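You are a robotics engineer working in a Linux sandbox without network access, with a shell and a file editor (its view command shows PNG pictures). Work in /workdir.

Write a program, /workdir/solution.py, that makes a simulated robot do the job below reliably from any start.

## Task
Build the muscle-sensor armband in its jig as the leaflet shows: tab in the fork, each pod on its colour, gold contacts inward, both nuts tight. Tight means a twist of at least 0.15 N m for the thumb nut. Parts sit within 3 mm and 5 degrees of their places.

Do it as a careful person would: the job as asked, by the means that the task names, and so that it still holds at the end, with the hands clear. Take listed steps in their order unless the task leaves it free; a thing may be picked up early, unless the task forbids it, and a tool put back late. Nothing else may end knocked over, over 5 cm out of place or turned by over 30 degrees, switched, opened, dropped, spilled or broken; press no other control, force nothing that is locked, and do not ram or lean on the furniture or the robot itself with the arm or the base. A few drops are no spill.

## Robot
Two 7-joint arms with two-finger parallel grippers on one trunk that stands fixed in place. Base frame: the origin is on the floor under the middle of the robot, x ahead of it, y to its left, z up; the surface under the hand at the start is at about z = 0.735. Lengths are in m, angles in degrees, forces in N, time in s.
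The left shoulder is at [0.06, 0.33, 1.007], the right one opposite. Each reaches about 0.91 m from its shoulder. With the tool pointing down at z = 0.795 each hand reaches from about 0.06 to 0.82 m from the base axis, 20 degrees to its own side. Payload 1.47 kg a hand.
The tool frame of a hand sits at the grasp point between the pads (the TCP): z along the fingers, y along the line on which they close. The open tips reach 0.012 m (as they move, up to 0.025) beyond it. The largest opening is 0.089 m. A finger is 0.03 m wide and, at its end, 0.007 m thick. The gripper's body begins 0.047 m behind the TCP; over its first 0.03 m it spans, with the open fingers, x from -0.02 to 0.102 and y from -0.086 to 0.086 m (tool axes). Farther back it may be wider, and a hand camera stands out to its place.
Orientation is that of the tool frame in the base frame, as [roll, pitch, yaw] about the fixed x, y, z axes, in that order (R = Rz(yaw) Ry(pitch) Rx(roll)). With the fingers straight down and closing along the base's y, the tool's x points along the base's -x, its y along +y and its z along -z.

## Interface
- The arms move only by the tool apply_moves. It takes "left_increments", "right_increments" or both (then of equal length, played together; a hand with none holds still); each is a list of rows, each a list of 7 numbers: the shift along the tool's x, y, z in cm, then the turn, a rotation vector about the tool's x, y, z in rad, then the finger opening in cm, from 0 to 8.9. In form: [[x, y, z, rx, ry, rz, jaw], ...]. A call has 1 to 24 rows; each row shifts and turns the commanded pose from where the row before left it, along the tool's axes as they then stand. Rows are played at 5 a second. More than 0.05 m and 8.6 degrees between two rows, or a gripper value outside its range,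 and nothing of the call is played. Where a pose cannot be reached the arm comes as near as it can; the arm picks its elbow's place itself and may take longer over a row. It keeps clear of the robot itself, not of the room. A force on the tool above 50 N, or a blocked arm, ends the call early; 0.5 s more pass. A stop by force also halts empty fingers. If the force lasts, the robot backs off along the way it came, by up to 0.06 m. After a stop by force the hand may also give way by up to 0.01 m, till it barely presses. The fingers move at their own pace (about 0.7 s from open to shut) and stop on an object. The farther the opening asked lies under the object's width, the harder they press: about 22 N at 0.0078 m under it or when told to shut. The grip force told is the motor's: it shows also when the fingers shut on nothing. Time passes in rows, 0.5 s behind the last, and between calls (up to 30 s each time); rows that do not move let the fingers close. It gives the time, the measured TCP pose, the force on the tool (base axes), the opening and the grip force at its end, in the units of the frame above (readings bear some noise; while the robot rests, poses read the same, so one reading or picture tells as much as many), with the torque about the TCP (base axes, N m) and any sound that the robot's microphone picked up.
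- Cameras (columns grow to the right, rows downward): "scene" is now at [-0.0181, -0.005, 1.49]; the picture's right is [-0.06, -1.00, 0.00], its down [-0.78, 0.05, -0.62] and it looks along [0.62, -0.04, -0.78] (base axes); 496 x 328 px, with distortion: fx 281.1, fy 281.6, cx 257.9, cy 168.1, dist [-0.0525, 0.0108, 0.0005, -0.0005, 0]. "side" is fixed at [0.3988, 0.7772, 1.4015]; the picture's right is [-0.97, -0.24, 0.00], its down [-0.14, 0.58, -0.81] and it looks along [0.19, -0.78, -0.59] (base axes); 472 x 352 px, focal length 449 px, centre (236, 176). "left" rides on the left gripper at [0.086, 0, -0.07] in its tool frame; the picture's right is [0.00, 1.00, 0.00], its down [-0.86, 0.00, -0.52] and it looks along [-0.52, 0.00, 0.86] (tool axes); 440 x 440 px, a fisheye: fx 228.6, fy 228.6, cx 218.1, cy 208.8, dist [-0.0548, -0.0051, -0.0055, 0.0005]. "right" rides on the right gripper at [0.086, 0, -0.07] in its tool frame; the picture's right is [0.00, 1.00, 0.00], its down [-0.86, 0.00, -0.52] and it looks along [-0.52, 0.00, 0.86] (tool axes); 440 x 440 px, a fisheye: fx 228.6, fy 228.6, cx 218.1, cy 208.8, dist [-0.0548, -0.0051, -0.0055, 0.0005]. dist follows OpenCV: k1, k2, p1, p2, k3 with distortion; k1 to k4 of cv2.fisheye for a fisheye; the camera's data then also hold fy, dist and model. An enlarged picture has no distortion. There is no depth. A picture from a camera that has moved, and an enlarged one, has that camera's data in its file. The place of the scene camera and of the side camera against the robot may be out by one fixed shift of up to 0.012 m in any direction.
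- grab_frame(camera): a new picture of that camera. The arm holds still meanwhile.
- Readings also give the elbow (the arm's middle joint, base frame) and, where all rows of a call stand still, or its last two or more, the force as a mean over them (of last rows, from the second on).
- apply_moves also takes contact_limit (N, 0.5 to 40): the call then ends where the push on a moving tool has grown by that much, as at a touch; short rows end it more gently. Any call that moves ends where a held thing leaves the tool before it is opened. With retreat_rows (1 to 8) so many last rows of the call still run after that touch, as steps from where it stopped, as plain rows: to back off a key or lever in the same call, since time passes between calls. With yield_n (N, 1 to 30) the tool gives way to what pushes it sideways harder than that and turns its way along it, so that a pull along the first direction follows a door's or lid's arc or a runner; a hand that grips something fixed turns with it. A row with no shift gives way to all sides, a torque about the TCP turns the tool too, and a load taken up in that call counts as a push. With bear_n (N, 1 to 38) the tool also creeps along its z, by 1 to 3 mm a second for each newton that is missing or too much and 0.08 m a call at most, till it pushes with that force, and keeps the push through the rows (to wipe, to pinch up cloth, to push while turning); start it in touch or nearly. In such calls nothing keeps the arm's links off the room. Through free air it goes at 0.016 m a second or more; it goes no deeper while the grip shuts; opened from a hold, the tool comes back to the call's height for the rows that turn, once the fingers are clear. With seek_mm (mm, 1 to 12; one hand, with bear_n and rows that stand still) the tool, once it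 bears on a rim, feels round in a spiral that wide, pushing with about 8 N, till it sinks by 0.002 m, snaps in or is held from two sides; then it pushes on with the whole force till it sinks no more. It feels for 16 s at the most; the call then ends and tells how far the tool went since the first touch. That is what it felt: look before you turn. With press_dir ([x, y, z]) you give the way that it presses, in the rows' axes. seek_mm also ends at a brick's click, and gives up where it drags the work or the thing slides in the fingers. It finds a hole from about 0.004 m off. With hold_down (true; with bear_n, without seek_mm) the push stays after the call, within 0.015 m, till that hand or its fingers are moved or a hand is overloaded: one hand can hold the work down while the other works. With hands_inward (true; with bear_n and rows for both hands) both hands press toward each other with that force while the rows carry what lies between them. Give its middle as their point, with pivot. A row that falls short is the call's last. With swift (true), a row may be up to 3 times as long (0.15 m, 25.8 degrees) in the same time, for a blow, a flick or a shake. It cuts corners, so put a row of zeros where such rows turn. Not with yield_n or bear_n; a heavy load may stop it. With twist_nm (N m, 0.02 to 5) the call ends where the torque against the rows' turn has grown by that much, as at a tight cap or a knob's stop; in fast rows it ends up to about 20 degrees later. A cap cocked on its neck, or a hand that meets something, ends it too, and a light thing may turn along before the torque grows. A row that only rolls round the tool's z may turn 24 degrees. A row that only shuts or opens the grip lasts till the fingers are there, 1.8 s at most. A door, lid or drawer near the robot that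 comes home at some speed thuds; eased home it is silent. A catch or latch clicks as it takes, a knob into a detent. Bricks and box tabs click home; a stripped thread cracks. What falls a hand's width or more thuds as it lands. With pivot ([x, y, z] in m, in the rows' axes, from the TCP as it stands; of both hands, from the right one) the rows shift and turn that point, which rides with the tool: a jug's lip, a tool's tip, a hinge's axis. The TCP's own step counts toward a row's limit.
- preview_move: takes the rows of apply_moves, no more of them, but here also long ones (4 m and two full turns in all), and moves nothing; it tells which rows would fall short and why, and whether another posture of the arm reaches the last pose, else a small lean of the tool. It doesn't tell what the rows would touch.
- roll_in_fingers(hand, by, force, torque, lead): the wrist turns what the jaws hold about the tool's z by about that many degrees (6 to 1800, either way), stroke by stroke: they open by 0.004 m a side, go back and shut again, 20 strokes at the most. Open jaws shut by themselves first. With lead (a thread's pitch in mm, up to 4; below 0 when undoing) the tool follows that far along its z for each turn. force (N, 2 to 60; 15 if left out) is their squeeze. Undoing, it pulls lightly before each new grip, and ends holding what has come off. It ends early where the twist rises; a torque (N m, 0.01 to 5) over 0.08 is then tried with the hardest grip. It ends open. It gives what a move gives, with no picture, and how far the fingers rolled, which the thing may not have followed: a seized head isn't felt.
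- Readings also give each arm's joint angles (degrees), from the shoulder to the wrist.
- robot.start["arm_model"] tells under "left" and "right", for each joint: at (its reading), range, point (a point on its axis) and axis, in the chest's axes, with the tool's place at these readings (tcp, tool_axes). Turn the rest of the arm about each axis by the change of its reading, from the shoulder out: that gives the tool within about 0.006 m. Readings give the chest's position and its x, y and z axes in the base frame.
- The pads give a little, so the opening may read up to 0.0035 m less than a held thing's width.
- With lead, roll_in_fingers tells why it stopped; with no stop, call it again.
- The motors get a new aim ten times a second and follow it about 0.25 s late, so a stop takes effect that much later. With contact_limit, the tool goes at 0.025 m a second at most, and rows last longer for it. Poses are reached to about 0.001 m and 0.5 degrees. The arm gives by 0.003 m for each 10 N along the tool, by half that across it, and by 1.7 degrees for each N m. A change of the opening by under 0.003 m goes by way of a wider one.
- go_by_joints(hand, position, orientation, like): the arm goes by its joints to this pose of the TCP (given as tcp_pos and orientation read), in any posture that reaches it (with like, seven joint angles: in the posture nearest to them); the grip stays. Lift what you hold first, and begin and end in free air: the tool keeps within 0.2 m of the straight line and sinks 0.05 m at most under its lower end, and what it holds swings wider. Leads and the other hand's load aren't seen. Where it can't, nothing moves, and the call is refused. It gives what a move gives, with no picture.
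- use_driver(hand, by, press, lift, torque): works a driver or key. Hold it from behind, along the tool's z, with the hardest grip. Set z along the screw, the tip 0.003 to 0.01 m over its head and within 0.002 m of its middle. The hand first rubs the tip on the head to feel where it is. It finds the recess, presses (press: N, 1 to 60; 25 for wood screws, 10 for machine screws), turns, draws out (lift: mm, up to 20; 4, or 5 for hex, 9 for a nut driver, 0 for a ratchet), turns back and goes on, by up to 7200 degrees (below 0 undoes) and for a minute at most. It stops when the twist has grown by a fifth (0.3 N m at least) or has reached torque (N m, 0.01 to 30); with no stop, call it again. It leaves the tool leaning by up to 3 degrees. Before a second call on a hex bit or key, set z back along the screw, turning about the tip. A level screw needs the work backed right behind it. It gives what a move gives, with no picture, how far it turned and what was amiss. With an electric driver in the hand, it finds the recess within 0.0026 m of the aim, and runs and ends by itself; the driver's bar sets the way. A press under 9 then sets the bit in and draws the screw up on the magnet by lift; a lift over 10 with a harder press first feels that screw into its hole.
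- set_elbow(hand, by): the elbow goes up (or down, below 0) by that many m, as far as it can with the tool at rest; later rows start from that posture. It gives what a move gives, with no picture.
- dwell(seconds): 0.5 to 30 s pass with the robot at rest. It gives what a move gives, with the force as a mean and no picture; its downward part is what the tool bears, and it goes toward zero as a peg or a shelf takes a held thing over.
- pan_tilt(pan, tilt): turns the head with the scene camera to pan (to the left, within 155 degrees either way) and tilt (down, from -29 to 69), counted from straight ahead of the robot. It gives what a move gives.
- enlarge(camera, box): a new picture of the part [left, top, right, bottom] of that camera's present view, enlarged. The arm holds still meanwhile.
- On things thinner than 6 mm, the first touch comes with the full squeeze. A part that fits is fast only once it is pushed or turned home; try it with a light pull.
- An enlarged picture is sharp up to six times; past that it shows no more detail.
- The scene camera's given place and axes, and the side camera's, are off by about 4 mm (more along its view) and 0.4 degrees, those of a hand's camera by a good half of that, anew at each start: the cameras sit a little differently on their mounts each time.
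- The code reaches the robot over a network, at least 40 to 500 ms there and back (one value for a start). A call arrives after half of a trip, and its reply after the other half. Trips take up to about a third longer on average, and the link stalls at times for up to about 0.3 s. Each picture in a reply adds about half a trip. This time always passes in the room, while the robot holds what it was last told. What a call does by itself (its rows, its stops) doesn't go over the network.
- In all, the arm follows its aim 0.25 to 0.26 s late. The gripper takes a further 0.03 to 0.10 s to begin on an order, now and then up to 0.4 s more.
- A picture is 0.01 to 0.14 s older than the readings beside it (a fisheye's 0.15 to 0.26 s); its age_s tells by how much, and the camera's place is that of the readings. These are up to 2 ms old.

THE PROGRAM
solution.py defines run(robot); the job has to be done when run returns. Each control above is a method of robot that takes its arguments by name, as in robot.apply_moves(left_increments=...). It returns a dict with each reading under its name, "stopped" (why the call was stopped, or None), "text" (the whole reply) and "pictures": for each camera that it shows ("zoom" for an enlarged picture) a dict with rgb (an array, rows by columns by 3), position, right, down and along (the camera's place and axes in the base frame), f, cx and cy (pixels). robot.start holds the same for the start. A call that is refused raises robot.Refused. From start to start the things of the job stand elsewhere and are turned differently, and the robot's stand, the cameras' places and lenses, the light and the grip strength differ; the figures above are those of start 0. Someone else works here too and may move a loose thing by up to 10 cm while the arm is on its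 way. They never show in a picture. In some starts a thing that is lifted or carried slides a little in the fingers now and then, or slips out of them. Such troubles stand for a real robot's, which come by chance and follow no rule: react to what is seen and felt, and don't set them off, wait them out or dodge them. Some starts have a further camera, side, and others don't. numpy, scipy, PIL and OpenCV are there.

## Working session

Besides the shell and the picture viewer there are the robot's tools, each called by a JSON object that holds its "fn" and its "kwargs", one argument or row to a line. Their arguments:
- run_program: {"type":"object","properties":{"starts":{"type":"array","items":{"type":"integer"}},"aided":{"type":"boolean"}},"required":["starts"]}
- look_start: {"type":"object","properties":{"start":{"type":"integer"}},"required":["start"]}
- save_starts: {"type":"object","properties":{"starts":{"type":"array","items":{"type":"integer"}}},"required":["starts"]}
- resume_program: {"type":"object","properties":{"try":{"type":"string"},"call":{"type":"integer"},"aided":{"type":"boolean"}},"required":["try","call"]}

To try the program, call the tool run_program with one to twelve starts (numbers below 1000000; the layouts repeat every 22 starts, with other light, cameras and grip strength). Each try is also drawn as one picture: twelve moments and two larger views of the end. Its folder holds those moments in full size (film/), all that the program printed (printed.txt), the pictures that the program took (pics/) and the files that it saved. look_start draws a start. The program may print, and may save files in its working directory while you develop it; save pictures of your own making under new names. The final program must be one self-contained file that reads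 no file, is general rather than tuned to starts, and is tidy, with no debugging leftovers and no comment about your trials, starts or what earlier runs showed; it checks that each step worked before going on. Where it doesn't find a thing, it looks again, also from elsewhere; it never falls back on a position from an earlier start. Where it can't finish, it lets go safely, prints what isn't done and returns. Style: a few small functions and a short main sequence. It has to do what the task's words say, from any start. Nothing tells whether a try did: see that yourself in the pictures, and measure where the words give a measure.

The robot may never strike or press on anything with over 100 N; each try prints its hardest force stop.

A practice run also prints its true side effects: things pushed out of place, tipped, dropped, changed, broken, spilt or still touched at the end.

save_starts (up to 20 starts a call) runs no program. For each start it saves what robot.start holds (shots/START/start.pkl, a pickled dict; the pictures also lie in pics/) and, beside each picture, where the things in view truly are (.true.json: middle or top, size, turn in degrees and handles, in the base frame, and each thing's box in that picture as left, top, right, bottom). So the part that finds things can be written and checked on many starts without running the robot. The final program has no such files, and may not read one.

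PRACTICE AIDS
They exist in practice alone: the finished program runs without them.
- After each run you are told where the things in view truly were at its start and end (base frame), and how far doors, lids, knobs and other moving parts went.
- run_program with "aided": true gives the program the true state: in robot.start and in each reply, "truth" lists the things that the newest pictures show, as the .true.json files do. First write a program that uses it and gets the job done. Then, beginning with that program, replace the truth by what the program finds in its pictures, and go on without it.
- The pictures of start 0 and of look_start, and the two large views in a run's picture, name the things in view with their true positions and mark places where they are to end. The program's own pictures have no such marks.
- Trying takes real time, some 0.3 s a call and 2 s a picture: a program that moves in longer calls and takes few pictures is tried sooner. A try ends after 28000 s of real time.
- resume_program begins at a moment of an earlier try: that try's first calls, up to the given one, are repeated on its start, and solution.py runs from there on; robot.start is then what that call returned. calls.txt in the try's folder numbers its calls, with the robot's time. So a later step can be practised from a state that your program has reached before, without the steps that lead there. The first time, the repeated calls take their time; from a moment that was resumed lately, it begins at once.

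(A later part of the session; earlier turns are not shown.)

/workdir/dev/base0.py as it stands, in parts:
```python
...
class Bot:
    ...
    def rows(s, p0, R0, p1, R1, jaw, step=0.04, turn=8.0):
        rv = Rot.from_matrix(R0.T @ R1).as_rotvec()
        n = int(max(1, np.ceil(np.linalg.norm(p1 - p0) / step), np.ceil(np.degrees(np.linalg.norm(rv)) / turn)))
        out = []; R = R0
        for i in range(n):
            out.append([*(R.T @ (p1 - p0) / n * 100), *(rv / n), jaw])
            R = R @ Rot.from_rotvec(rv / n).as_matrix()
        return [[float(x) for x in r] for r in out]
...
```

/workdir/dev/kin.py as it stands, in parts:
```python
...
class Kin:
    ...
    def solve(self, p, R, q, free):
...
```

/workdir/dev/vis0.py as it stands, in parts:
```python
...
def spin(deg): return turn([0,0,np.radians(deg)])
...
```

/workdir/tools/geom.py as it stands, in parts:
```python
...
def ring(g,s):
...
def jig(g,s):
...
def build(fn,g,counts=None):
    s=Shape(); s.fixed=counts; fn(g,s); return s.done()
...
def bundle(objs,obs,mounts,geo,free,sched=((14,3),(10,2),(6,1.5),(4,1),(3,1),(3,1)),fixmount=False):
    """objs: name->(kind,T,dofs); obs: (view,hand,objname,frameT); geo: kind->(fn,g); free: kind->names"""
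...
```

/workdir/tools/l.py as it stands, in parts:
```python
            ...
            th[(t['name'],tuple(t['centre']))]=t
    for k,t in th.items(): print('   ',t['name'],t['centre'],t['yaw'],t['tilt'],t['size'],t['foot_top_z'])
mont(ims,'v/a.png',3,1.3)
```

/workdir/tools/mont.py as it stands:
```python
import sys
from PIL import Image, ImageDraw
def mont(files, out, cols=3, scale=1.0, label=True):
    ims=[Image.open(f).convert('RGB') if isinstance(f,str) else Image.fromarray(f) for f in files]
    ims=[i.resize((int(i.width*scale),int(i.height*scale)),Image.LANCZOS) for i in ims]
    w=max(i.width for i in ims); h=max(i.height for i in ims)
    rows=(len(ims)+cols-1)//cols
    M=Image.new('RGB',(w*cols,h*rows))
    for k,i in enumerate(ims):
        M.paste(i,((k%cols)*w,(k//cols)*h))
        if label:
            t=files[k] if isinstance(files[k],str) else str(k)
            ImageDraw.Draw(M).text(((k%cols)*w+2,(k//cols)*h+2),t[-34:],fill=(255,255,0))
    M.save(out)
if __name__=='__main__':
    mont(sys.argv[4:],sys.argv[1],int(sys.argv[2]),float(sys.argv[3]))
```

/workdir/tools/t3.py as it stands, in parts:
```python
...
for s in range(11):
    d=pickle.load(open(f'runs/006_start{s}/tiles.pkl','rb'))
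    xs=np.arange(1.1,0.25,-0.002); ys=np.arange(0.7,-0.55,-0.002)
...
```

```bash
mkdir -p /workdir/src && cd /workdir && cat > src/a_geometry.py <<'E'
"""Builds the muscle-sensor armband in its jig.

The parts are found by fitting their shapes to camera pictures. Each is then picked, measured in
the fingers, set in its place and looked at again. Poses are 4 x 4 matrices in the base frame.
"""
import itertools
import time

import cv2
import numpy as np
from numpy.lib.stride_tricks import sliding_window_view
from scipy.spatial.transform import Rotation

X, Y, Z = np.eye(3)
TABLE = 0.735
PLATE = 0.008
# The pods in the leaflet's order, each with the angle of its slot in the ring.
SLOTS = dict(green=144, yellow=108, orange=72, red=36, black=324, white=288, purple=252, blue=216)
PITCH_CIRCLE = 53


# ---------------------------------------------------------------- poses

def unit(v):
    return v / (np.linalg.norm(v, axis=-1, keepdims=True) + 1e-12)


def turn(vector):
    return cv2.Rodrigues(np.asarray(vector, float))[0]


def about(axis, degrees):
    return turn(axis * np.radians(degrees))


def rotvec(R):
    return Rotation.from_matrix(R).as_rotvec()


def angle(a, b):
    return np.degrees(np.arccos(np.clip(unit(a) @ unit(b), -1, 1)))


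def pose(p=(0, 0, 0), R=np.eye(3)):
    T = np.eye(4)
    T[:3, :3], T[:3, 3] = R, p
    return T


def carry(T, points):
    return points @ T[:3, :3].T + T[:3, 3]


def turned(T, R, pivot):
    return pose(pivot - R @ pivot, R) @ T


inv = np.linalg.inv


# ---------------------------------------------------------------- shapes (given in mm, kept in m)

def rect(width, depth, z, x=0, y=0, radius=0):
    corners = np.array([[1, -1, 0], [1, 1, 0], [-1, 1, 0], [-1, -1, 0]])
    points = corners * [width / 2 - radius, depth / 2 - radius, 0] + [x, y, z]
    if radius:
        a = np.radians(np.arange(16) // 4 * 90 + np.arange(16) % 4 * 30 - 90)
        points = np.repeat(points, 4, 0) + radius * np.c_[np.cos(a), np.sin(a), 0 * a]
    return points


def disc(radius, z, x=0, y=0, sides=20):
    a = (np.arange(sides) + 0.5) * 2 * np.pi / sides
    return np.c_[x + radius * np.cos(a), y + radius * np.sin(a), z + 0 * a]


def hidden(points, eye, solids):
    """Which points one of the convex solids (rows of plane normal and offset) hides from the eye."""
    out = np.zeros(len(points), bool)
    for planes in solids:
        a = points @ planes[:, :3].T - planes[:, 3] + 1e-4
        b = eye @ planes[:, :3].T - planes[:, 3] + 1e-4
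        t = a / np.where(a == b, 1e-12, a - b)
        out |= np.where(a > b, t, 0).max(1) < np.where(a > b, 1, t).min(1)
    return out


class Shape:
    """Points along a thing's edges, coloured spots on its faces, and the solids that it fills."""

    def __init__(self, colour, pitch=1.5):
        self.colour, self.pitch = colour, pitch
        self.edges, self.spots, self.solids = [], [], []

    def edge(self, a, b, normal, other):
        n = max(1, round(np.linalg.norm(b - a) / self.pitch))
        for t in (np.arange(n) + 0.5) / n:
            self.edges.append(np.r_[(a + t * (b - a)) / 1000, unit(b - a), normal, other])

    def paint(self, quad, colour, normal=Z):
        a, b, c, d = quad
        m, n = (round(np.linalg.norm(side) / self.pitch / 2.5 + 0.2) for side in (b - a, d - a))
        for s, t in itertools.product((np.arange(m) + 0.5) / max(m, 1), (np.arange(n) + 0.5) / max(n, 1)):
            p = (1 - t) * (a + s * (b - a)) + t * (d + s * (c - d))
            self.spots.append(np.r_[p / 1000, normal, list(COLOURS).index(colour)])

    def mark(self, outline, colour=None):
        for a, b in zip(outline, np.roll(outline, -1, 0)):
            self.edge(a, b, Z, Z)
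        if colour:
            self.paint(outline, colour)

    def loft(self, levels, colour=None, edges=True, solid=True):
        """A body through outlines at rising heights; clockwise outlines make a hole."""
        V = np.array(levels, float)
        W = np.roll(V, -1, 1)
        N = unit(np.cross(W[:-1] - V[:-1] + W[1:] - V[1:], V[1:] - V[:-1]))
        M = np.concatenate([0 * N[:1] - Z, N, 0 * N[:1] + Z])
        for i, k in np.ndindex(V.shape[:2]) if edges else ():
            self.edge(V[i, k], W[i, k], M[i, k], M[i + 1, k])
            if i < len(N):
                self.edge(V[i, k], V[i + 1, k], N[i, k - 1], N[i, k])
                if colour:
                    self.paint([V[i, k], W[i, k], W[i + 1, k], V[i + 1, k]], colour, N[i, k])
        if solid:
            normals = np.r_[N.reshape(-1, 3), [-Z, Z]]
            anchors = np.r_[V[:-1].reshape(-1, 3), V[[0, -1], 0]] / 1000
            self.solids.append(np.c_[normals, (normals * anchors).sum(1)])

    def finish(self):
        self.edges, self.spots = np.array(self.edges), np.array(self.spots)
        self.cloud = np.r_[self.edges[:, :3], self.spots[:, :3]]
        self.middle = np.array([0, 0, self.cloud[:, 2].max() / 2])
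        self.radius = np.linalg.norm(self.cloud - self.middle, axis=1).max()
        return self

    def seen(self, eye):
        """The edge points (outline or crease) and the spots that show from the eye."""
        E, S = self.edges, self.spots
        a, b = (((eye - E[:, :3]) * E[:, k:k + 3]).sum(1) > 0 for k in (6, 9))
        bend = (E[:, 6:9] * E[:, 9:12]).sum(1)
        E = E[(a != b) | (a & b & ((bend < 0.6) | (bend > 0.9999)))]
        S = S[(unit(eye - S[:, :3]) * S[:, 3:6]).sum(1) > 0.2]
        return [rows[~hidden(rows[:, :3], eye, self.solids)] for rows in (E, S)]


def pod_shape(colour):
    """A sensor pod standing on its foot tenon, the gold contacts toward -y."""
    s, r = Shape(colour), 1.9
    rounding = [(r * np.sin(a) + 0.01, r - r * np.cos(a)) for a in np.radians([0, 30, 60, 90])]
    levels = [(c, 9.3 + h) for c, h in rounding] + [(c, 45.3 - h) for c, h in rounding[::-1]]
    s.loft([rect(26 - 2 * (r - c), 15 - 2 * (r - c), z, radius=c) for c, z in levels], colour)
    s.paint(rect(22, 11, 45.3), colour)
    s.loft([rect(10.4, 4.6, 0), rect(13.8, 8, 2.6), rect(13.8, 8, 9.8)], colour)
    s.loft([rect(13.8, 8, 45.3), rect(13.8, 8, 49), rect(10.4, 4.6, 54)], colour)
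    for z in (17.3, 27.3, 37.3):
        s.loft([rect(18, 1.8, z + h, y=-8.4) for h in (-2.9, 2.9)], 'gold')
    return s.finish()


def band_shape(colour):
    """The ten-sided band that both rings are made of."""
    s = Shape(colour, 2)
    outer, inner = ([disc(r / np.cos(np.pi / 10), z, sides=10) for z in (0, 10)] for r in (62, 44))
    s.loft(outer, solid=False)
    s.loft([level[::-1] for level in inner], colour, solid=False)
    for k in range(10):
        s.loft([[o[k - 1], o[k], i[k], i[k - 1]] for o, i in zip(outer, inner)], edges=False)
        s.paint(rect(16, 6, 10, x=56) @ about(Z, 36 * k + 18).T, colour)
    for a in SLOTS.values():
        s.mark(rect(8.5, 14.6, 10, x=PITCH_CIRCLE) @ about(Z, a).T)
    return s


def pod_ring_shape():
    """The pod ring with its studs along x and its tab toward -y."""
    s = band_shape('dark')
    for (colour, a), x in itertools.product(SLOTS.items(), (46.15, 59.35)):
        s.mark(rect(4.1, 24, 10.2, x=x) @ about(Z, a).T, colour)
    s.loft([rect(16, 17, z, y=-72.5) for z in (0, 10)])
    for x in (-PITCH_CIRCLE, PITCH_CIRCLE):
        s.loft([disc(4.95, z, x) for z in (10, 46.5)])
        s.loft([disc(2.4, 46.5, x), disc(2.4, 64.5, x), disc(1.4, 65.5, x)])
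    return s.finish()


def top_ring_shape():
    s = band_shape('teal')
    for x in (-PITCH_CIRCLE, PITCH_CIRCLE):
        s.mark(disc(3.1, 10, x, sides=12))
    return s.finish()


def nut_shape():
    s = Shape('white', 1)
    s.loft([disc(8, 0), disc(8, 5)])
    s.loft([disc(10.9, 5), disc(10.9, 13.4), disc(10.3, 14)], 'white')
    s.mark(disc(2.7, 14))
    for a in range(0, 360, 60):
        s.paint(rect(4, 4, 14, x=7) @ about(Z, a).T, 'white')
    return s.finish()


def jig_shape():
    """The jig's plate with its pins, its fork toward -y and its label."""
    s = Shape('steel', 3)
    s.loft([rect(169, 179.2, z, y=-10) for z in (0, 8)])
    s.paint(rect(160, 160, 8, y=-4), 'steel')
    s.mark(rect(76, 10, 8.2, y=-91.2), 'white')
    for a in range(0, 360, 72):
        x, y, _ = about(Z, a) @ X * 39.6
        s.loft([disc(4, 8, x, y, 12), disc(4, 15.1, x, y, 12), disc(1.85, 18, x, y, 12)])
    for x in (-12.35, 12.35):
        s.loft([rect(7.75 - c, 11.7 - c, z, x, -73.5) for c, z in ((0, 8), (0, 14.9), (2.4, 18.3))])
    return s.finish()
E
cat > tools/t5.py <<'E'
import pickle,sys,json,numpy as np,cv2
sys.path.insert(0,'tools')
from mont import mont
COLOURS=dict.fromkeys('green yellow orange red black white purple blue teal gold dark steel table'.split())
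exec(open('src/a_geometry.py').read())
import time
t=time.time(); p=pod_shape('red'); print(time.time()-t,len(p.edges),len(p.spots))
for f in (pod_ring_shape,top_ring_shape,nut_shape,jig_shape):
    t=time.time(); s=f(); print(time.time()-t,len(s.edges),len(s.spots),s.radius)
    t=time.time(); e,sp=s.seen(np.array([0.1,0.2,0.3])); print('  ',time.time()-t,len(e),len(sp))
t=time.time(); e,sp=p.seen(np.array([0.1,-0.2,0.3])); print('  ',time.time()-t,len(e),len(sp))
E
python tools/t5.py
```

```text
0.07609820365905762 1288 320
0.11546754837036133 2808 230 0.0876502281799654
   0.013349056243896484 1335 165
0.032268524169921875 980 150 0.06531325958636826
   0.003278017044067383 709 90
0.0235903263092041 600 224 0.012575958376347255
   0.0009157657623291016 112 120
0.040253400802612305 992 504 0.13084918906045148
   0.004864931106567383 605 490
   0.003194570541381836 313 115
```

```bash
cd /workdir && python - <<'E'
import re
s=open('src/a_geometry.py').read()
s=s.replace("self.edges.append(np.r_[(a + t * (b - a)) / 1000, unit(b - a), normal, other])","self.edges.append(np.r_[(a + t * (b - a)) / 1000, (b - a) / n / 1000, normal, other])")
s=s.replace("""PITCH_CIRCLE = 53
""","""PITCH_CIRCLE = 53
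# log(red / green), log(blue / green) and log(brightness), each less the table's.
COLOURS = dict(
    table=(0, 0, 0), green=(-0.4, -0.4, -0.1), yellow=(0.45, -1.2, 0.3), orange=(0.9, -0.7, 0.2),
    red=(1.4, 0.1, -0.3), black=(0.28, 0.13, -1.1), white=(0.3, 0.08, 0.7), purple=(0.8, 1.0, -0.2),
    blue=(-0.5, 0.6, -0.2), teal=(-0.6, 0.1, 0), gold=(0.45, -0.5, 0.1), dark=(0.28, 0.13, -0.4),
    steel=(0.28, 0.13, 0.2))
""")
open('src/a_geometry.py','w').write(s)
E
cat > src/b_vision.py <<'E'


# ---------------------------------------------------------------- seeing

def sample(image, uv):
    uv = uv.astype('f4')
    return cv2.remap(image, uv[..., 0], uv[..., 1], cv2.INTER_LINEAR, borderMode=cv2.BORDER_REPLICATE)


def tints(rgb):
    rgb = rgb.astype('f4') + 10
    return np.log(np.stack([rgb[..., 0] / rgb[..., 1], rgb[..., 2] / rgb[..., 1], rgb.mean(-1)], -1))


def likeness(tint):
    """How surely each pixel is of each of the COLOURS."""
    cost = (((tint[..., None, :] - np.float32(list(COLOURS.values()))) / np.float32([0.15, 0.15, 0.3])) ** 2).sum(-1)
    odds = (1 + cost / 4) ** -4
    return odds / odds.sum(-1, keepdims=True)


class View:
    """A picture without distortion; its camera's mount corrects the pose that the robot told."""

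    def __init__(self, camera, told, f, centre, rgb, table=None):
        self.camera, self.told, self.f, self.centre, self.rgb = camera, told, f, np.array(centre), rgb
        self.tone = np.sqrt(rgb.astype('f4') + 8)
        if table is None:
            tint = tints(rgb[::4, ::4]).reshape(-1, 3)
            near = tint[np.abs(tint[:, :2] - [-0.25, -0.13]).max(1) < 0.15]
            table = np.median(near, 0) if len(near) > len(tint) / 10 else [-0.25, -0.13, np.median(tint[:, 2]) - 0.2]
        self.table = np.float32(table)

    @property
    def pose(self):
        return self.told @ self.camera.mount

    def project(self, points):
        d = carry(inv(self.pose), points)
        return self.centre + self.f * d[..., :2] / np.maximum(d[..., 2:], 1e-3)

    def scale(self, point):
        """Pixels to the metre at this point."""
        return self.f / carry(inv(self.pose), point)[2]

    def holds(self, uv, border=2):
        return ((uv > border) & (uv < np.array(self.rgb.shape[1::-1]) - 1 - border)).all(-1)

    def crop(self, point, radius, scale):
        k, half = min(1, scale / self.scale(point)), int(radius * min(scale, self.scale(point))) + 4
        shift = half - k * self.project(point)
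        size = int(2 * half / k) + 9
        corner = np.round(self.project(point)) - size // 2
        rgb = cv2.getRectSubPix(self.rgb, (size | 1, size | 1), tuple(corner + size // 2))
        rgb = cv2.GaussianBlur(rgb, (0, 0), 0.45 / k) if k < 0.8 else rgb
        rgb = cv2.warpAffine(rgb, np.c_[k * np.eye(2), shift + k * corner], (2 * half + 1, 2 * half + 1))
        return View(self.camera, self.told, k * self.f, k * self.centre + shift, rgb, self.table)

    def colours(self, uv):
        return likeness(tints(sample(self.rgb, uv)) - self.table)

    def outline(self, shape, T, blockers):
        """What should show of a shape: edge points with their pixel places, normals and lengths
        (mm), and spots with their pixel places, colours and weights."""
        eye = self.pose[:3, 3]
        E, S = shape.seen(carry(inv(T), eye))
        P, Q = carry(T, E[:, :3]), carry(T, S[:, :3])
        uv, st = self.project(P), self.project(Q)
        along = self.project(P + E[:, 3:6] @ T[:3, :3].T) - uv
        length = np.linalg.norm(along, axis=1) * 1000 / self.scale(T[:3, 3])
        area = shape.pitch ** 2 * (unit(eye - Q) * (S[:, 3:6] @ T[:3, :3].T)).sum(1)
        i, k = self.holds(uv) & ~hidden(P, eye, blockers), self.holds(st) & ~hidden(Q, eye, blockers)
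        return (E[i, :3], uv[i], unit(along[i])[:, ::-1] * [1, -1], length[i]), (st[k], S[k, 6].astype(int), area[k])

    def nearest_edges(self, uv, normal, reach):
        """How far along each normal the picture has an edge, and how clear it is (0 to 1)."""
        blur, k = max(0.7, reach / 5), np.arange(-reach - 2, reach + 3)
        line, side = uv[:, None] + k[:, None] * normal[:, None], normal[:, None, ::-1] * [1, -1]
        tone = cv2.GaussianBlur(self.tone, (0, 0), blur)
        profile = sum(sample(tone, line + a * side) for a in (-blur, 0, blur)) / 3
        g = np.linalg.norm(profile[:, 2:] - profile[:, :-2], axis=2) * max(blur, 1.2)
        a, b, c, k = g[:, :-2], g[:, 1:-1], g[:, 2:], k[2:-2]
        peak = np.where((b >= a) & (b > c), b, 0)
        best = np.arange(len(uv)), (np.sqrt(peak) * np.exp(-(k / reach) ** 2)).argmax(1)
        fine = np.clip(0.5 * (a - c)[best] / np.minimum((a - 2 * b + c)[best], -1e-6), -1, 1)
        return k[best[1]] + fine, np.clip(peak[best] / 0.8, 0, 1)


def slide(view, shape, guesses, radius, blockers):
    """Slides each guessed pose level over the picture to where edges and colours agree best."""
    middle = carry(guesses[0], shape.middle)
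    view = view.crop(middle, 1.5 * shape.radius + radius, np.clip(34 / shape.radius, 700, 2000))
    tone, n = cv2.GaussianBlur(view.tone, (0, 0), 0.7), int(radius * view.scale(middle)) + 1
    gv, gu = np.gradient(tone, axis=(0, 1))
    edges = np.array([np.linalg.norm(gu * np.cos(a) + gv * np.sin(a), axis=2) for a in np.arange(8) * np.pi / 8])
    edges = np.clip((edges - 0.8 * np.roll(edges, 4, 0)) / 0.35, 0, 1)
    edges = [(e + cv2.dilate(e, np.ones((3, 3)))) / 2 for e in edges]
    maps = np.r_[edges, likeness(tints(view.rgb) - view.table).transpose(2, 0, 1)].astype('f4') - 0.4
    windows = sliding_window_view(np.pad(maps, ((0, 0), (n, n), (n, n))), (2 * n + 1, 2 * n + 1), (1, 2))
    found = []
    for T in guesses:
        (_, uv, normal, length), (st, colour, area) = view.outline(shape, T, blockers)
        way = np.round(np.arctan2(normal[:, 1], normal[:, 0]) * 8 / np.pi).astype(int) % 8
        u, v = np.round(np.r_[uv, st]).astype(int).T
        merit = np.tensordot(np.float32(np.r_[length, area]), windows[np.r_[way, 8 + colour], v, u], 1)
        p = carry(T, shape.middle)
        pixel = view.project(p) + np.unravel_index(merit.argmax(), merit.shape)[::-1] - n
        ray, eye = view.pose[:3, :3] @ np.r_[pixel - view.centre, view.f], view.pose[:3, 3]
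        found.append((merit.max(), pose(eye + ray * (p - eye)[2] / ray[2] - p) @ T))
    return [T for _, T in sorted(found, key=lambda f: -f[0])]


def fit(views, shape, T, slack, blockers=(), mount_slack=(1e-9, 1e-9), reaches=(2.5, 1.5, 0.8, 0.5)):
    """Brings the shape's edges onto those of the pictures. slack tells how far the pose may be off:
    level (m), upward (m), tilt and turn (degrees). mount_slack lets the camera's mount move too."""
    slack = np.r_[slack[0], slack[:2], np.radians([slack[2], *slack[2:]]),
                  [mount_slack[0]] * 3, [np.radians(mount_slack[1])] * 3]
    moved, camera = np.zeros(12), views[0].camera
    for reach in reaches:
        middle, rows = carry(T, shape.middle), []
        for view in views:
            (points, uv, normal, length), _ = view.outline(shape, T, blockers)
            if len(uv):
                scale, eye, P = view.scale(middle), view.pose, carry(T, points)
                pixels = max(2, round(reach * scale / 1000))
                off, clear = view.nearest_edges(uv, normal, pixels)
                d = carry(inv(eye), P)
                g = view.f * np.c_[normal, -(normal * d[:, :2]).sum(1) / d[:, 2]] / d[:, 2:]
                w = g @ eye[:3, :3].T
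                rows.append(np.c_[w, np.cross(P - middle, w), -g, -np.cross(d, g), off,
                                  clear * length / 2, np.full(len(uv), pixels / 3)])
        if not rows:
            break
        rows, step = np.concatenate(rows), np.zeros(12)
        J, (off, weight, width) = rows[:, :12] * slack, rows[:, 12:].T
        for _ in range(6):
            w = weight / (1 + ((J @ step - off) / width) ** 2) ** 2
            step = np.linalg.solve(J.T @ (J * w[:, None]) + np.eye(12), J.T @ (w * off) - moved)
        moved += step
        step *= slack
        T = pose(step[:3]) @ turned(T, turn(step[3:6]), middle)
        camera.mount = camera.mount @ pose(step[6:9], turn(step[9:]))
    return T


def judge(view, shape, T, blockers=()):
    """How well a pose explains the picture: a sum to compare poses by, and a grade from 0 to 1."""
    (_, uv, normal, length), (st, colour, area) = view.outline(shape, T, blockers)
    if len(uv) < 30 or not len(st):
        return -np.inf, 0
    width = max(1.2, view.scale(T[:3, 3]) * 0.0004)
    off, clear = view.nearest_edges(uv, normal, round(2 * width))
    edge = clear * np.exp(-(off / width) ** 2)
    tint = view.colours(st[None])[0, np.arange(len(st)), colour]
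    return length @ (edge - 0.4) + area @ (tint - 0.4), (np.average(edge, weights=length), np.average(tint, weights=area))


def locate(view, shape, guesses, radius, slack, blockers=(), tries=4):
    """The pose near one of the guesses that explains the picture best, with its merit and grade."""
    poses = [fit([view], shape, T, slack, blockers) for T in slide(view, shape, guesses, radius, blockers)[:tries]]
    return max(((T, *judge(view, shape, T, blockers)) for T in poses), key=lambda found: found[1])


def stitch(camera, pictures):
    """One view from enlarged pictures that a camera took from one place."""
    first = pictures[0]
    f, boxes = first['f'], []
    for p in pictures:
        boxes.append((np.array([[0, 0], p['rgb'].shape[1::-1]]) - [p['cx'], p['cy']]) * f / p['f'])
    low = np.min(boxes, (0, 1))
    size = np.round(np.max(boxes, (0, 1)) - low).astype(int)
    rgb, filled = np.zeros((*size[::-1], 3), 'f4'), np.zeros(size[::-1], bool)
    for p, box in zip(pictures, boxes):
        M = np.c_[np.eye(2) * f / p['f'], box[0] - low]
        tile = cv2.warpAffine(np.float32(p['rgb']) + 1, M, size, borderMode=cv2.BORDER_REPLICATE)
        inside = cv2.warpAffine(np.ones(p['rgb'].shape[:2], 'u1'), M, size, flags=cv2.INTER_NEAREST) > 0
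        gain = np.median(rgb[inside & filled] / tile[inside & filled]) if (inside & filled).any() else 1
        rgb[~filled] = gain * tile[~filled]
        filled |= inside
    return View(camera, picture_pose(first), f, -low, rgb - 1)


def picture_pose(picture):
    axes = np.array([picture['right'], picture['down'], picture['along']]).T
    return pose(picture['position'], Rotation.from_matrix(axes).as_matrix())
E
cat > tools/lib.py <<'E'
import pickle,sys,json,glob,os,time,numpy as np,cv2
sys.path.insert(0,'/workdir/tools')
from mont import mont
np.set_printoptions(suppress=True,precision=3,linewidth=190)
class Cam:
    def __init__(s): s.mount=np.eye(4)
def draw(v,items,scale=2,box=None):
    im=cv2.resize((255*(np.clip(v.rgb,0,255)/255.)**0.8).astype('u1'),None,fx=scale,fy=scale,interpolation=cv2.INTER_CUBIC)
    for it in items:
        (_,uv,_,_),_=v.outline(it[0],it[1],it[2] if len(it)>2 else ())
        for u in np.round((uv+0.5)*scale-0.5).astype(int): im[u[1]:u[1]+1+(scale>1.4),u[0]:u[0]+1+(scale>1.4)]=(255,0,255)
    return im
def truth(s):
    T=json.load(open(f'/workdir/shots/{s}/pics/000_scene.true.json'))['things']
    return T
E
cat > tools/t6.py <<'E'
exec(open('tools/lib.py').read())
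for f in ('a_geometry','b_vision'): exec(open(f'src/{f}.py').read())
names='red orange yellow green blue purple white black'.split()
S={c:pod_shape(c) for c in names}; S.update(ring=pod_ring_shape(),top=top_ring_shape(),nut=nut_shape(),jig=jig_shape())
JIG={0:(.655,0),1:(.725,.107),2:(.655,.21),3:(.655,.105),4:(.657,.095),5:(.657,.103),6:(.675,.095),7:(.657,0),8:(.657,.105),9:(.645,0),10:(.643,.105)}
cols={c:[] for c in COLOURS}; out={}
for s in range(11):
    d=pickle.load(open(f'runs/006_start{s}/tiles.pkl','rb')); v=stitch(Cam(),d['tiles']); T=truth(s); items=[]
    pods=[t for t in T if t['name']=='sensor pod']
    print(s,len(pods),v.table,v.rgb.shape)
    G=[('jig',[pose([*JIG[s],TABLE],about(Z,-90))],0)]
    if len(pods)==8:
      for c,t in zip(names,pods):
        if t['tilt']==0: G.append((c,[pose([*t['centre'][:2],t['foot_top_z'][0]],about(Z,t['yaw']+180))@pose([0,0.001,0])],0))
    for t in T:
        if t['name']=='pod ring': G.append(('ring',[pose([*t['centre'][:2],TABLE],about(Z,t['yaw']))@pose([0,0.008,0])],0))
        if t['name']=='top ring': G.append(('top',[pose([*t['centre'][:2],TABLE],about(Z,t['yaw']))],0))
        if t['name']=='thumb nut': G.append(('nut',[pose([*t['centre'][:2],TABLE])],0))
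    for c,g,_ in G:
        t0=time.time(); P,m,gr=locate(v,S[c],g,0.03,(0.02,1e-4,0.01,10)); items.append((S[c],P))
        print('  ',c,(P[:3,3]-g[0][:3,3])*1000,round(m),np.round(gr,2),round(time.time()-t0,2))
        _,(st,colour,area)=v.outline(S[c],P,())
        tt=(tints(sample(v.rgb,st[None]))-v.table)[0]
        for k,n in enumerate(COLOURS):
            if (colour==k).sum()>3: cols[n].append(np.r_[s,c=='ring',np.median(tt[colour==k],0),np.subtract(*np.percentile(tt[colour==k],[84,16],axis=0))/2])
    if s==1: cv2.imwrite('v/a.png',draw(v,items,1.5)[...,::-1])
for n in cols:
    a=np.array(cols[n])
    for r in (0,1):
        if len(a) and (a[:,1]==r).any(): b=a[a[:,1]==r]; print(n,r,len(b),np.median(b[:,2:5],0).round(2),b[:,2:5].std(0).round(2),np.median(b[:,5:],0).round(2))
E
python tools/t6.py > v/o.txt; head -45 v/o.txt; tail -24 v/o.txt
```

```text
0 8 [-0.34  -0.102  4.515] (579, 1326, 3)
   jig [ 1.639 -2.787  0.042] 1170 [0.72 0.62] 0.4
   red [ 4.151 -1.539 -0.   ] 164 [0.91 0.82] 0.24
   orange [ 1.775 -4.604  0.   ] 153 [0.86 0.88] 0.16
   yellow [ 2.4   -3.436 -0.001] 137 [0.91 0.66] 0.12
   green [ 3.137 -1.555 -0.   ] 112 [0.71 0.87] 0.12
   blue [ 2.103 -2.959 -0.001] 174 [0.77 0.69] 0.14
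   purple [ 3.05  -3.942 -0.001] 177 [0.76 0.67] 0.13
   white [ 2.735 -1.257  0.   ] 181 [0.78 0.52] 0.12
   black [ 1.922 -3.794  0.   ] 128 [0.83 0.76] 0.13
   ring [ 2.625 -1.989  0.068] 1017 [0.82 0.44] 0.3
   top [ 1.533 -4.703  0.049] 852 [0.96 0.94] 0.17
   nut [ 2.401 -4.718 -0.001] 64 [0.9  0.56] 0.09
   nut [ 0.752 -5.707 -0.001] 69 [0.91 0.59] 0.1
1 8 [-0.237 -0.199  4.524] (587, 1335, 3)
   jig [ 1.749 -1.173  0.012] 804 [0.53 0.6 ] 0.34
   red [19.778  4.374  0.   ] 149 [0.81 0.99] 0.13
   orange [11.534  3.568  0.001] 203 [0.84 0.66] 0.15
   yellow [18.587  8.386 -0.   ] 135 [0.78 0.97] 0.13
   green [22.25   6.175  0.   ] 144 [0.77 0.96] 0.12
   blue [14.49   5.438  0.001] 173 [0.79 0.51] 0.16
   purple [19.097  6.668  0.001] 155 [0.86 0.87] 0.13
   white [15.462  8.309  0.001] 124 [0.69 0.47] 0.13
   black [14.565  3.25   0.   ] 173 [0.76 0.59] 0.12
   ring [18.073 12.768  0.018] 274 [0.54 0.25] 0.29
   top [19.767  0.932  0.02 ] 319 [0.58 0.89] 0.19
   nut [14.716  6.891  0.   ] 70 [0.95 0.61] 0.09
   nut [16.795  6.242  0.   ] 66 [0.91 0.6 ] 0.08
2 8 [-0.26  -0.178  4.536] (580, 1330, 3)
   jig [ 0.18  -1.221  0.005] 667 [0.53 0.54] 0.35
   red [ 2.277 13.124  0.001] 204 [0.78 0.77] 0.15
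   orange [4.67  3.098 0.001] 128 [0.76 0.87] 0.13
   yellow [8.636 5.736 0.001] 120 [0.58 0.77] 0.11
   green [2.546 8.785 0.001] 198 [0.77 0.77] 0.12
   blue [0.269 3.326 0.001] 131 [0.71 0.87] 0.13
   purple [ 6.879 18.823  0.001] 180 [0.76 0.59] 0.1
   white [ 4.273 19.474  0.001] 87 [0.68 0.37] 0.1
   black [ 5.094  9.199 -0.   ] 120 [0.88 0.51] 0.12
   ring [-0.079 14.416  0.016] 269 [0.54 0.27] 0.27
   top [0.386 7.268 0.009] 158 [0.45 0.88] 0.16
   nut [0.75  2.148 0.001] 59 [0.9  0.52] 0.09
   nut [5.725 0.395 0.   ] 69 [0.9  0.63] 0.08
3 8 [-0.261 -0.127  4.518] (581, 1328, 3)
   jig [ 3.507 -1.706  0.008] 984 [0.59 0.61] 0.34
   red [ 6.435  4.563 -0.   ] 176 [0.72 0.68] 0.12
   ring [-5.309  6.153  0.026] 1132 [0.86 0.46] 0.3
   top [-5.539  4.698 -0.023] 838 [0.95 0.92] 0.19
   nut [-5.314  5.077 -0.   ] 65 [0.89 0.6 ] 0.1
   nut [-6.344  5.937 -0.   ] 58 [0.9  0.48] 0.1
green 0 11 [-0.43 -0.45 -0.3 ] [0.09 0.03 0.1 ] [0.07 0.05 0.24]
green 1 11 [-0.15 -0.23  0.15] [0.06 0.06 0.18] [0.03 0.02 0.03]
yellow 0 11 [ 0.42 -1.14  0.14] [0.01 0.12 0.1 ] [0.02 0.16 0.21]
yellow 1 11 [ 0.38 -0.52  0.58] [0.05 0.12 0.33] [0.   0.05 0.03]
orange 0 10 [ 0.82 -0.82 -0.01] [0.03 0.08 0.08] [0.06 0.14 0.19]
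orange 1 11 [ 0.65 -0.3   0.44] [0.12 0.11 0.2 ] [0.02 0.04 0.02]
red 0 11 [ 1.21 -0.03 -0.27] [0.12 0.02 0.09] [0.12 0.03 0.19]
red 1 11 [0.93 0.07 0.14] [0.18 0.02 0.1 ] [0.04 0.01 0.03]
black 0 10 [ 0.21  0.11 -0.95] [0.05 0.03 0.12] [0.04 0.02 0.15]
black 1 11 [ 0.25  0.12 -0.47] [0.02 0.01 0.1 ] [0.01 0.01 0.05]
white 0 44 [0.27 0.07 0.48] [0.01 0.02 0.13] [0.02 0.01 0.28]
white 1 11 [0.28 0.09 0.86] [0.01 0.01 0.27] [0.   0.   0.03]
purple 0 11 [ 0.61  0.74 -0.15] [0.04 0.06 0.1 ] [0.08 0.15 0.25]
purple 1 11 [0.52 0.59 0.24] [0.05 0.08 0.1 ] [0.01 0.02 0.02]
blue 0 11 [-0.26  0.58 -0.22] [0.06 0.04 0.07] [0.09 0.08 0.2 ]
blue 1 11 [-0.08  0.5   0.16] [0.06 0.06 0.06] [0.02 0.01 0.02]
teal 0 11 [-0.57  0.14 -0.41] [0.02 0.   0.05] [0.11 0.02 0.38]
gold 0 53 [ 0.33 -0.35 -0.31] [0.19 0.28 0.2 ] [0.05 0.11 0.1 ]
dark 1 11 [ 0.23  0.13 -0.45] [0.01 0.01 0.07] [0.06 0.04 0.48]
steel 0 11 [0.27 0.11 0.36] [0.   0.   0.04] [0.01 0.02 0.1 ]
```

View /workdir/v/a.png

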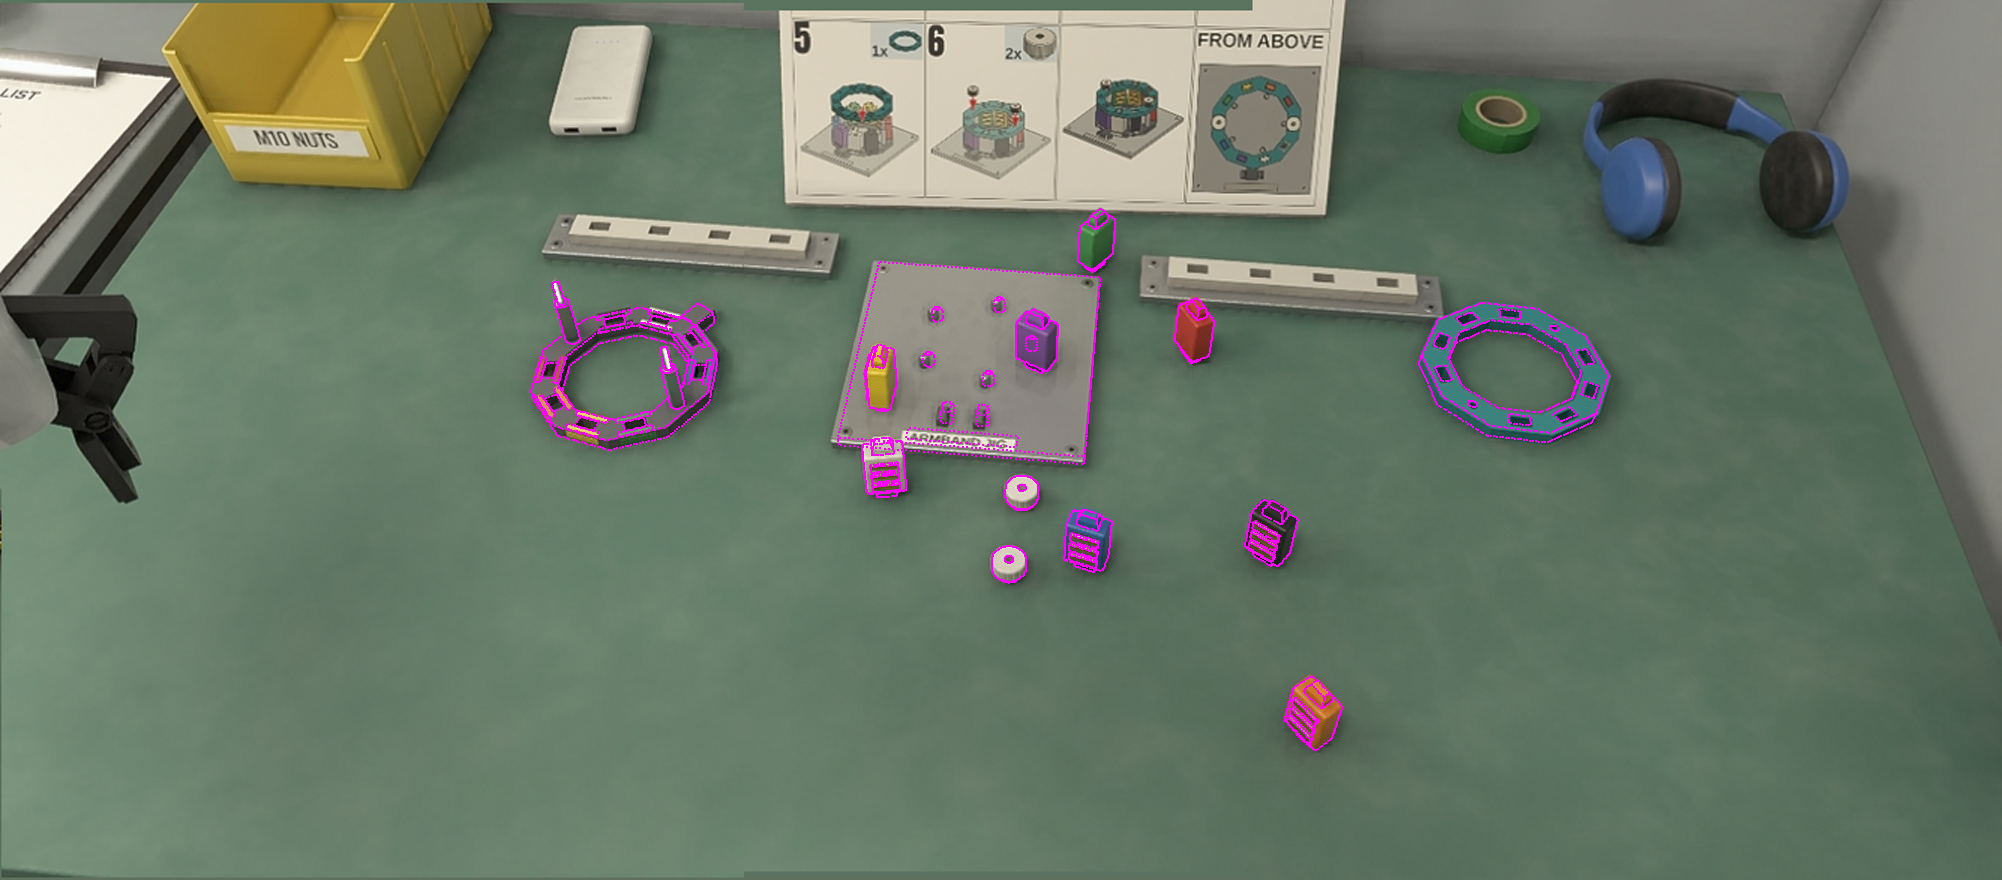

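```bash
cd /workdir && cat > tools/geom4.py <<'E'
import sys; sys.path.insert(0,'tools')
from geom import *
JIG.update(W=169,y0=-99.6,y1=79.6,pR=39.6,pz=15.1,pz2=18,pr2=1.85,fw=7.75,fl=11.7,fx=12.35,fy=-73.5,fz=14.9,fc=1.2,fz2=18.3,ly=-91.2,si=8.75,hex=1.6,hz=9.4)
JIG.update(rx=226,ry=86,rw=220,rd=45,rh=6,bw=180,bd=22,bh=15,sp=45)
def bench(g,s):
    jig(g,s)
    for e in (-1,1):
        s.loft([rect(g['rw'],g['rd'],z,e*g['rx'],g['ry']) for z in (0,g['rh'])])
        s.loft([rect(g['bw'],g['bd'],z,e*g['rx'],g['ry']) for z in (g['rh'],g['bh'])])
        for k in (-1.5,-.5,.5,1.5): s.outline(rect(14.6,8.6,g['bh'],e*g['rx']+k*g['sp'],g['ry']))
def leaf(g,s):
    R=turn([np.radians(g['lean']),0,0])
    s.loft([rect(g['W'],g['H'],z,y=g['H']/2)@R.T for z in (0,g['t'])][:2],hides=False)
d=pickle.load(open('runs/006_start0/tiles.pkl','rb'))
V=[View(t) for t in d['tiles']]; I=np.eye(4)
objs=dict(jig=('jig',pose([0.655,-0.0001,0.735],spin(-90.1)),[]))
mounts=dict(scene=pose([0,0,0]))
geo=dict(jig=(jig,JIG)); obs=[(v,'scene','jig',I) for v in V]
bundle(objs,obs,mounts,geo,{},sched=((8,1.5),(6,1),(4,1),(3,1),(2,0.8)))
geo=dict(jig=(bench,JIG))
bundle(objs,obs,mounts,geo,dict(jig='rx ry rw rd rh bw bd bh sp'.split()),sched=((4,1),(4,1),(3,1),(3,0.8),(2,0.7),(2,0.7),(2,0.7)))
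sh=build(*geo['jig'])
mont([draw(V[i],sh,objs['jig'][1],2) for i in (0,1)]+[cv2.resize(V[i].rgb,None,fx=2,fy=2,interpolation=cv2.INTER_CUBIC) for i in (0,1)],'v/a.png',2,1,False)
E
python tools/geom4.py
```

```text
8 n 1416 median 0.439 inl 0.63
6 n 1405 median 0.251 inl 0.7
4 n 1405 median 0.237 inl 0.81
3 n 1405 median 0.218 inl 0.81
2 n 1405 median 0.177 inl 0.84
jig [655.   -0.1 735. ] [  0.    0.  -90.1]
scene [-5.273  2.069  6.636] [ 0.051  0.148 -0.013]
4 n 4286 median 0.155 inl 0.81
4 n 4296 median 0.139 inl 0.81
3 n 4296 median 0.135 inl 0.81
3 n 4296 median 0.126 inl 0.83
2 n 4286 median 0.106 inl 0.84
2 n 4286 median 0.104 inl 0.84
2 n 4286 median 0.105 inl 0.84
jig [655.   -0.1 735. ] [  0.    0.  -90.1]
scene [-6.166  2.454  6.848] [ 0.07   0.2   -0.047]
jig {'rx': 224.29, 'ry': 84.35, 'rw': 218.8, 'rd': 44.16, 'rh': 7.89, 'bw': 179.05, 'bd': 21.97, 'bh': 18.51, 'sp': 46.05}
```

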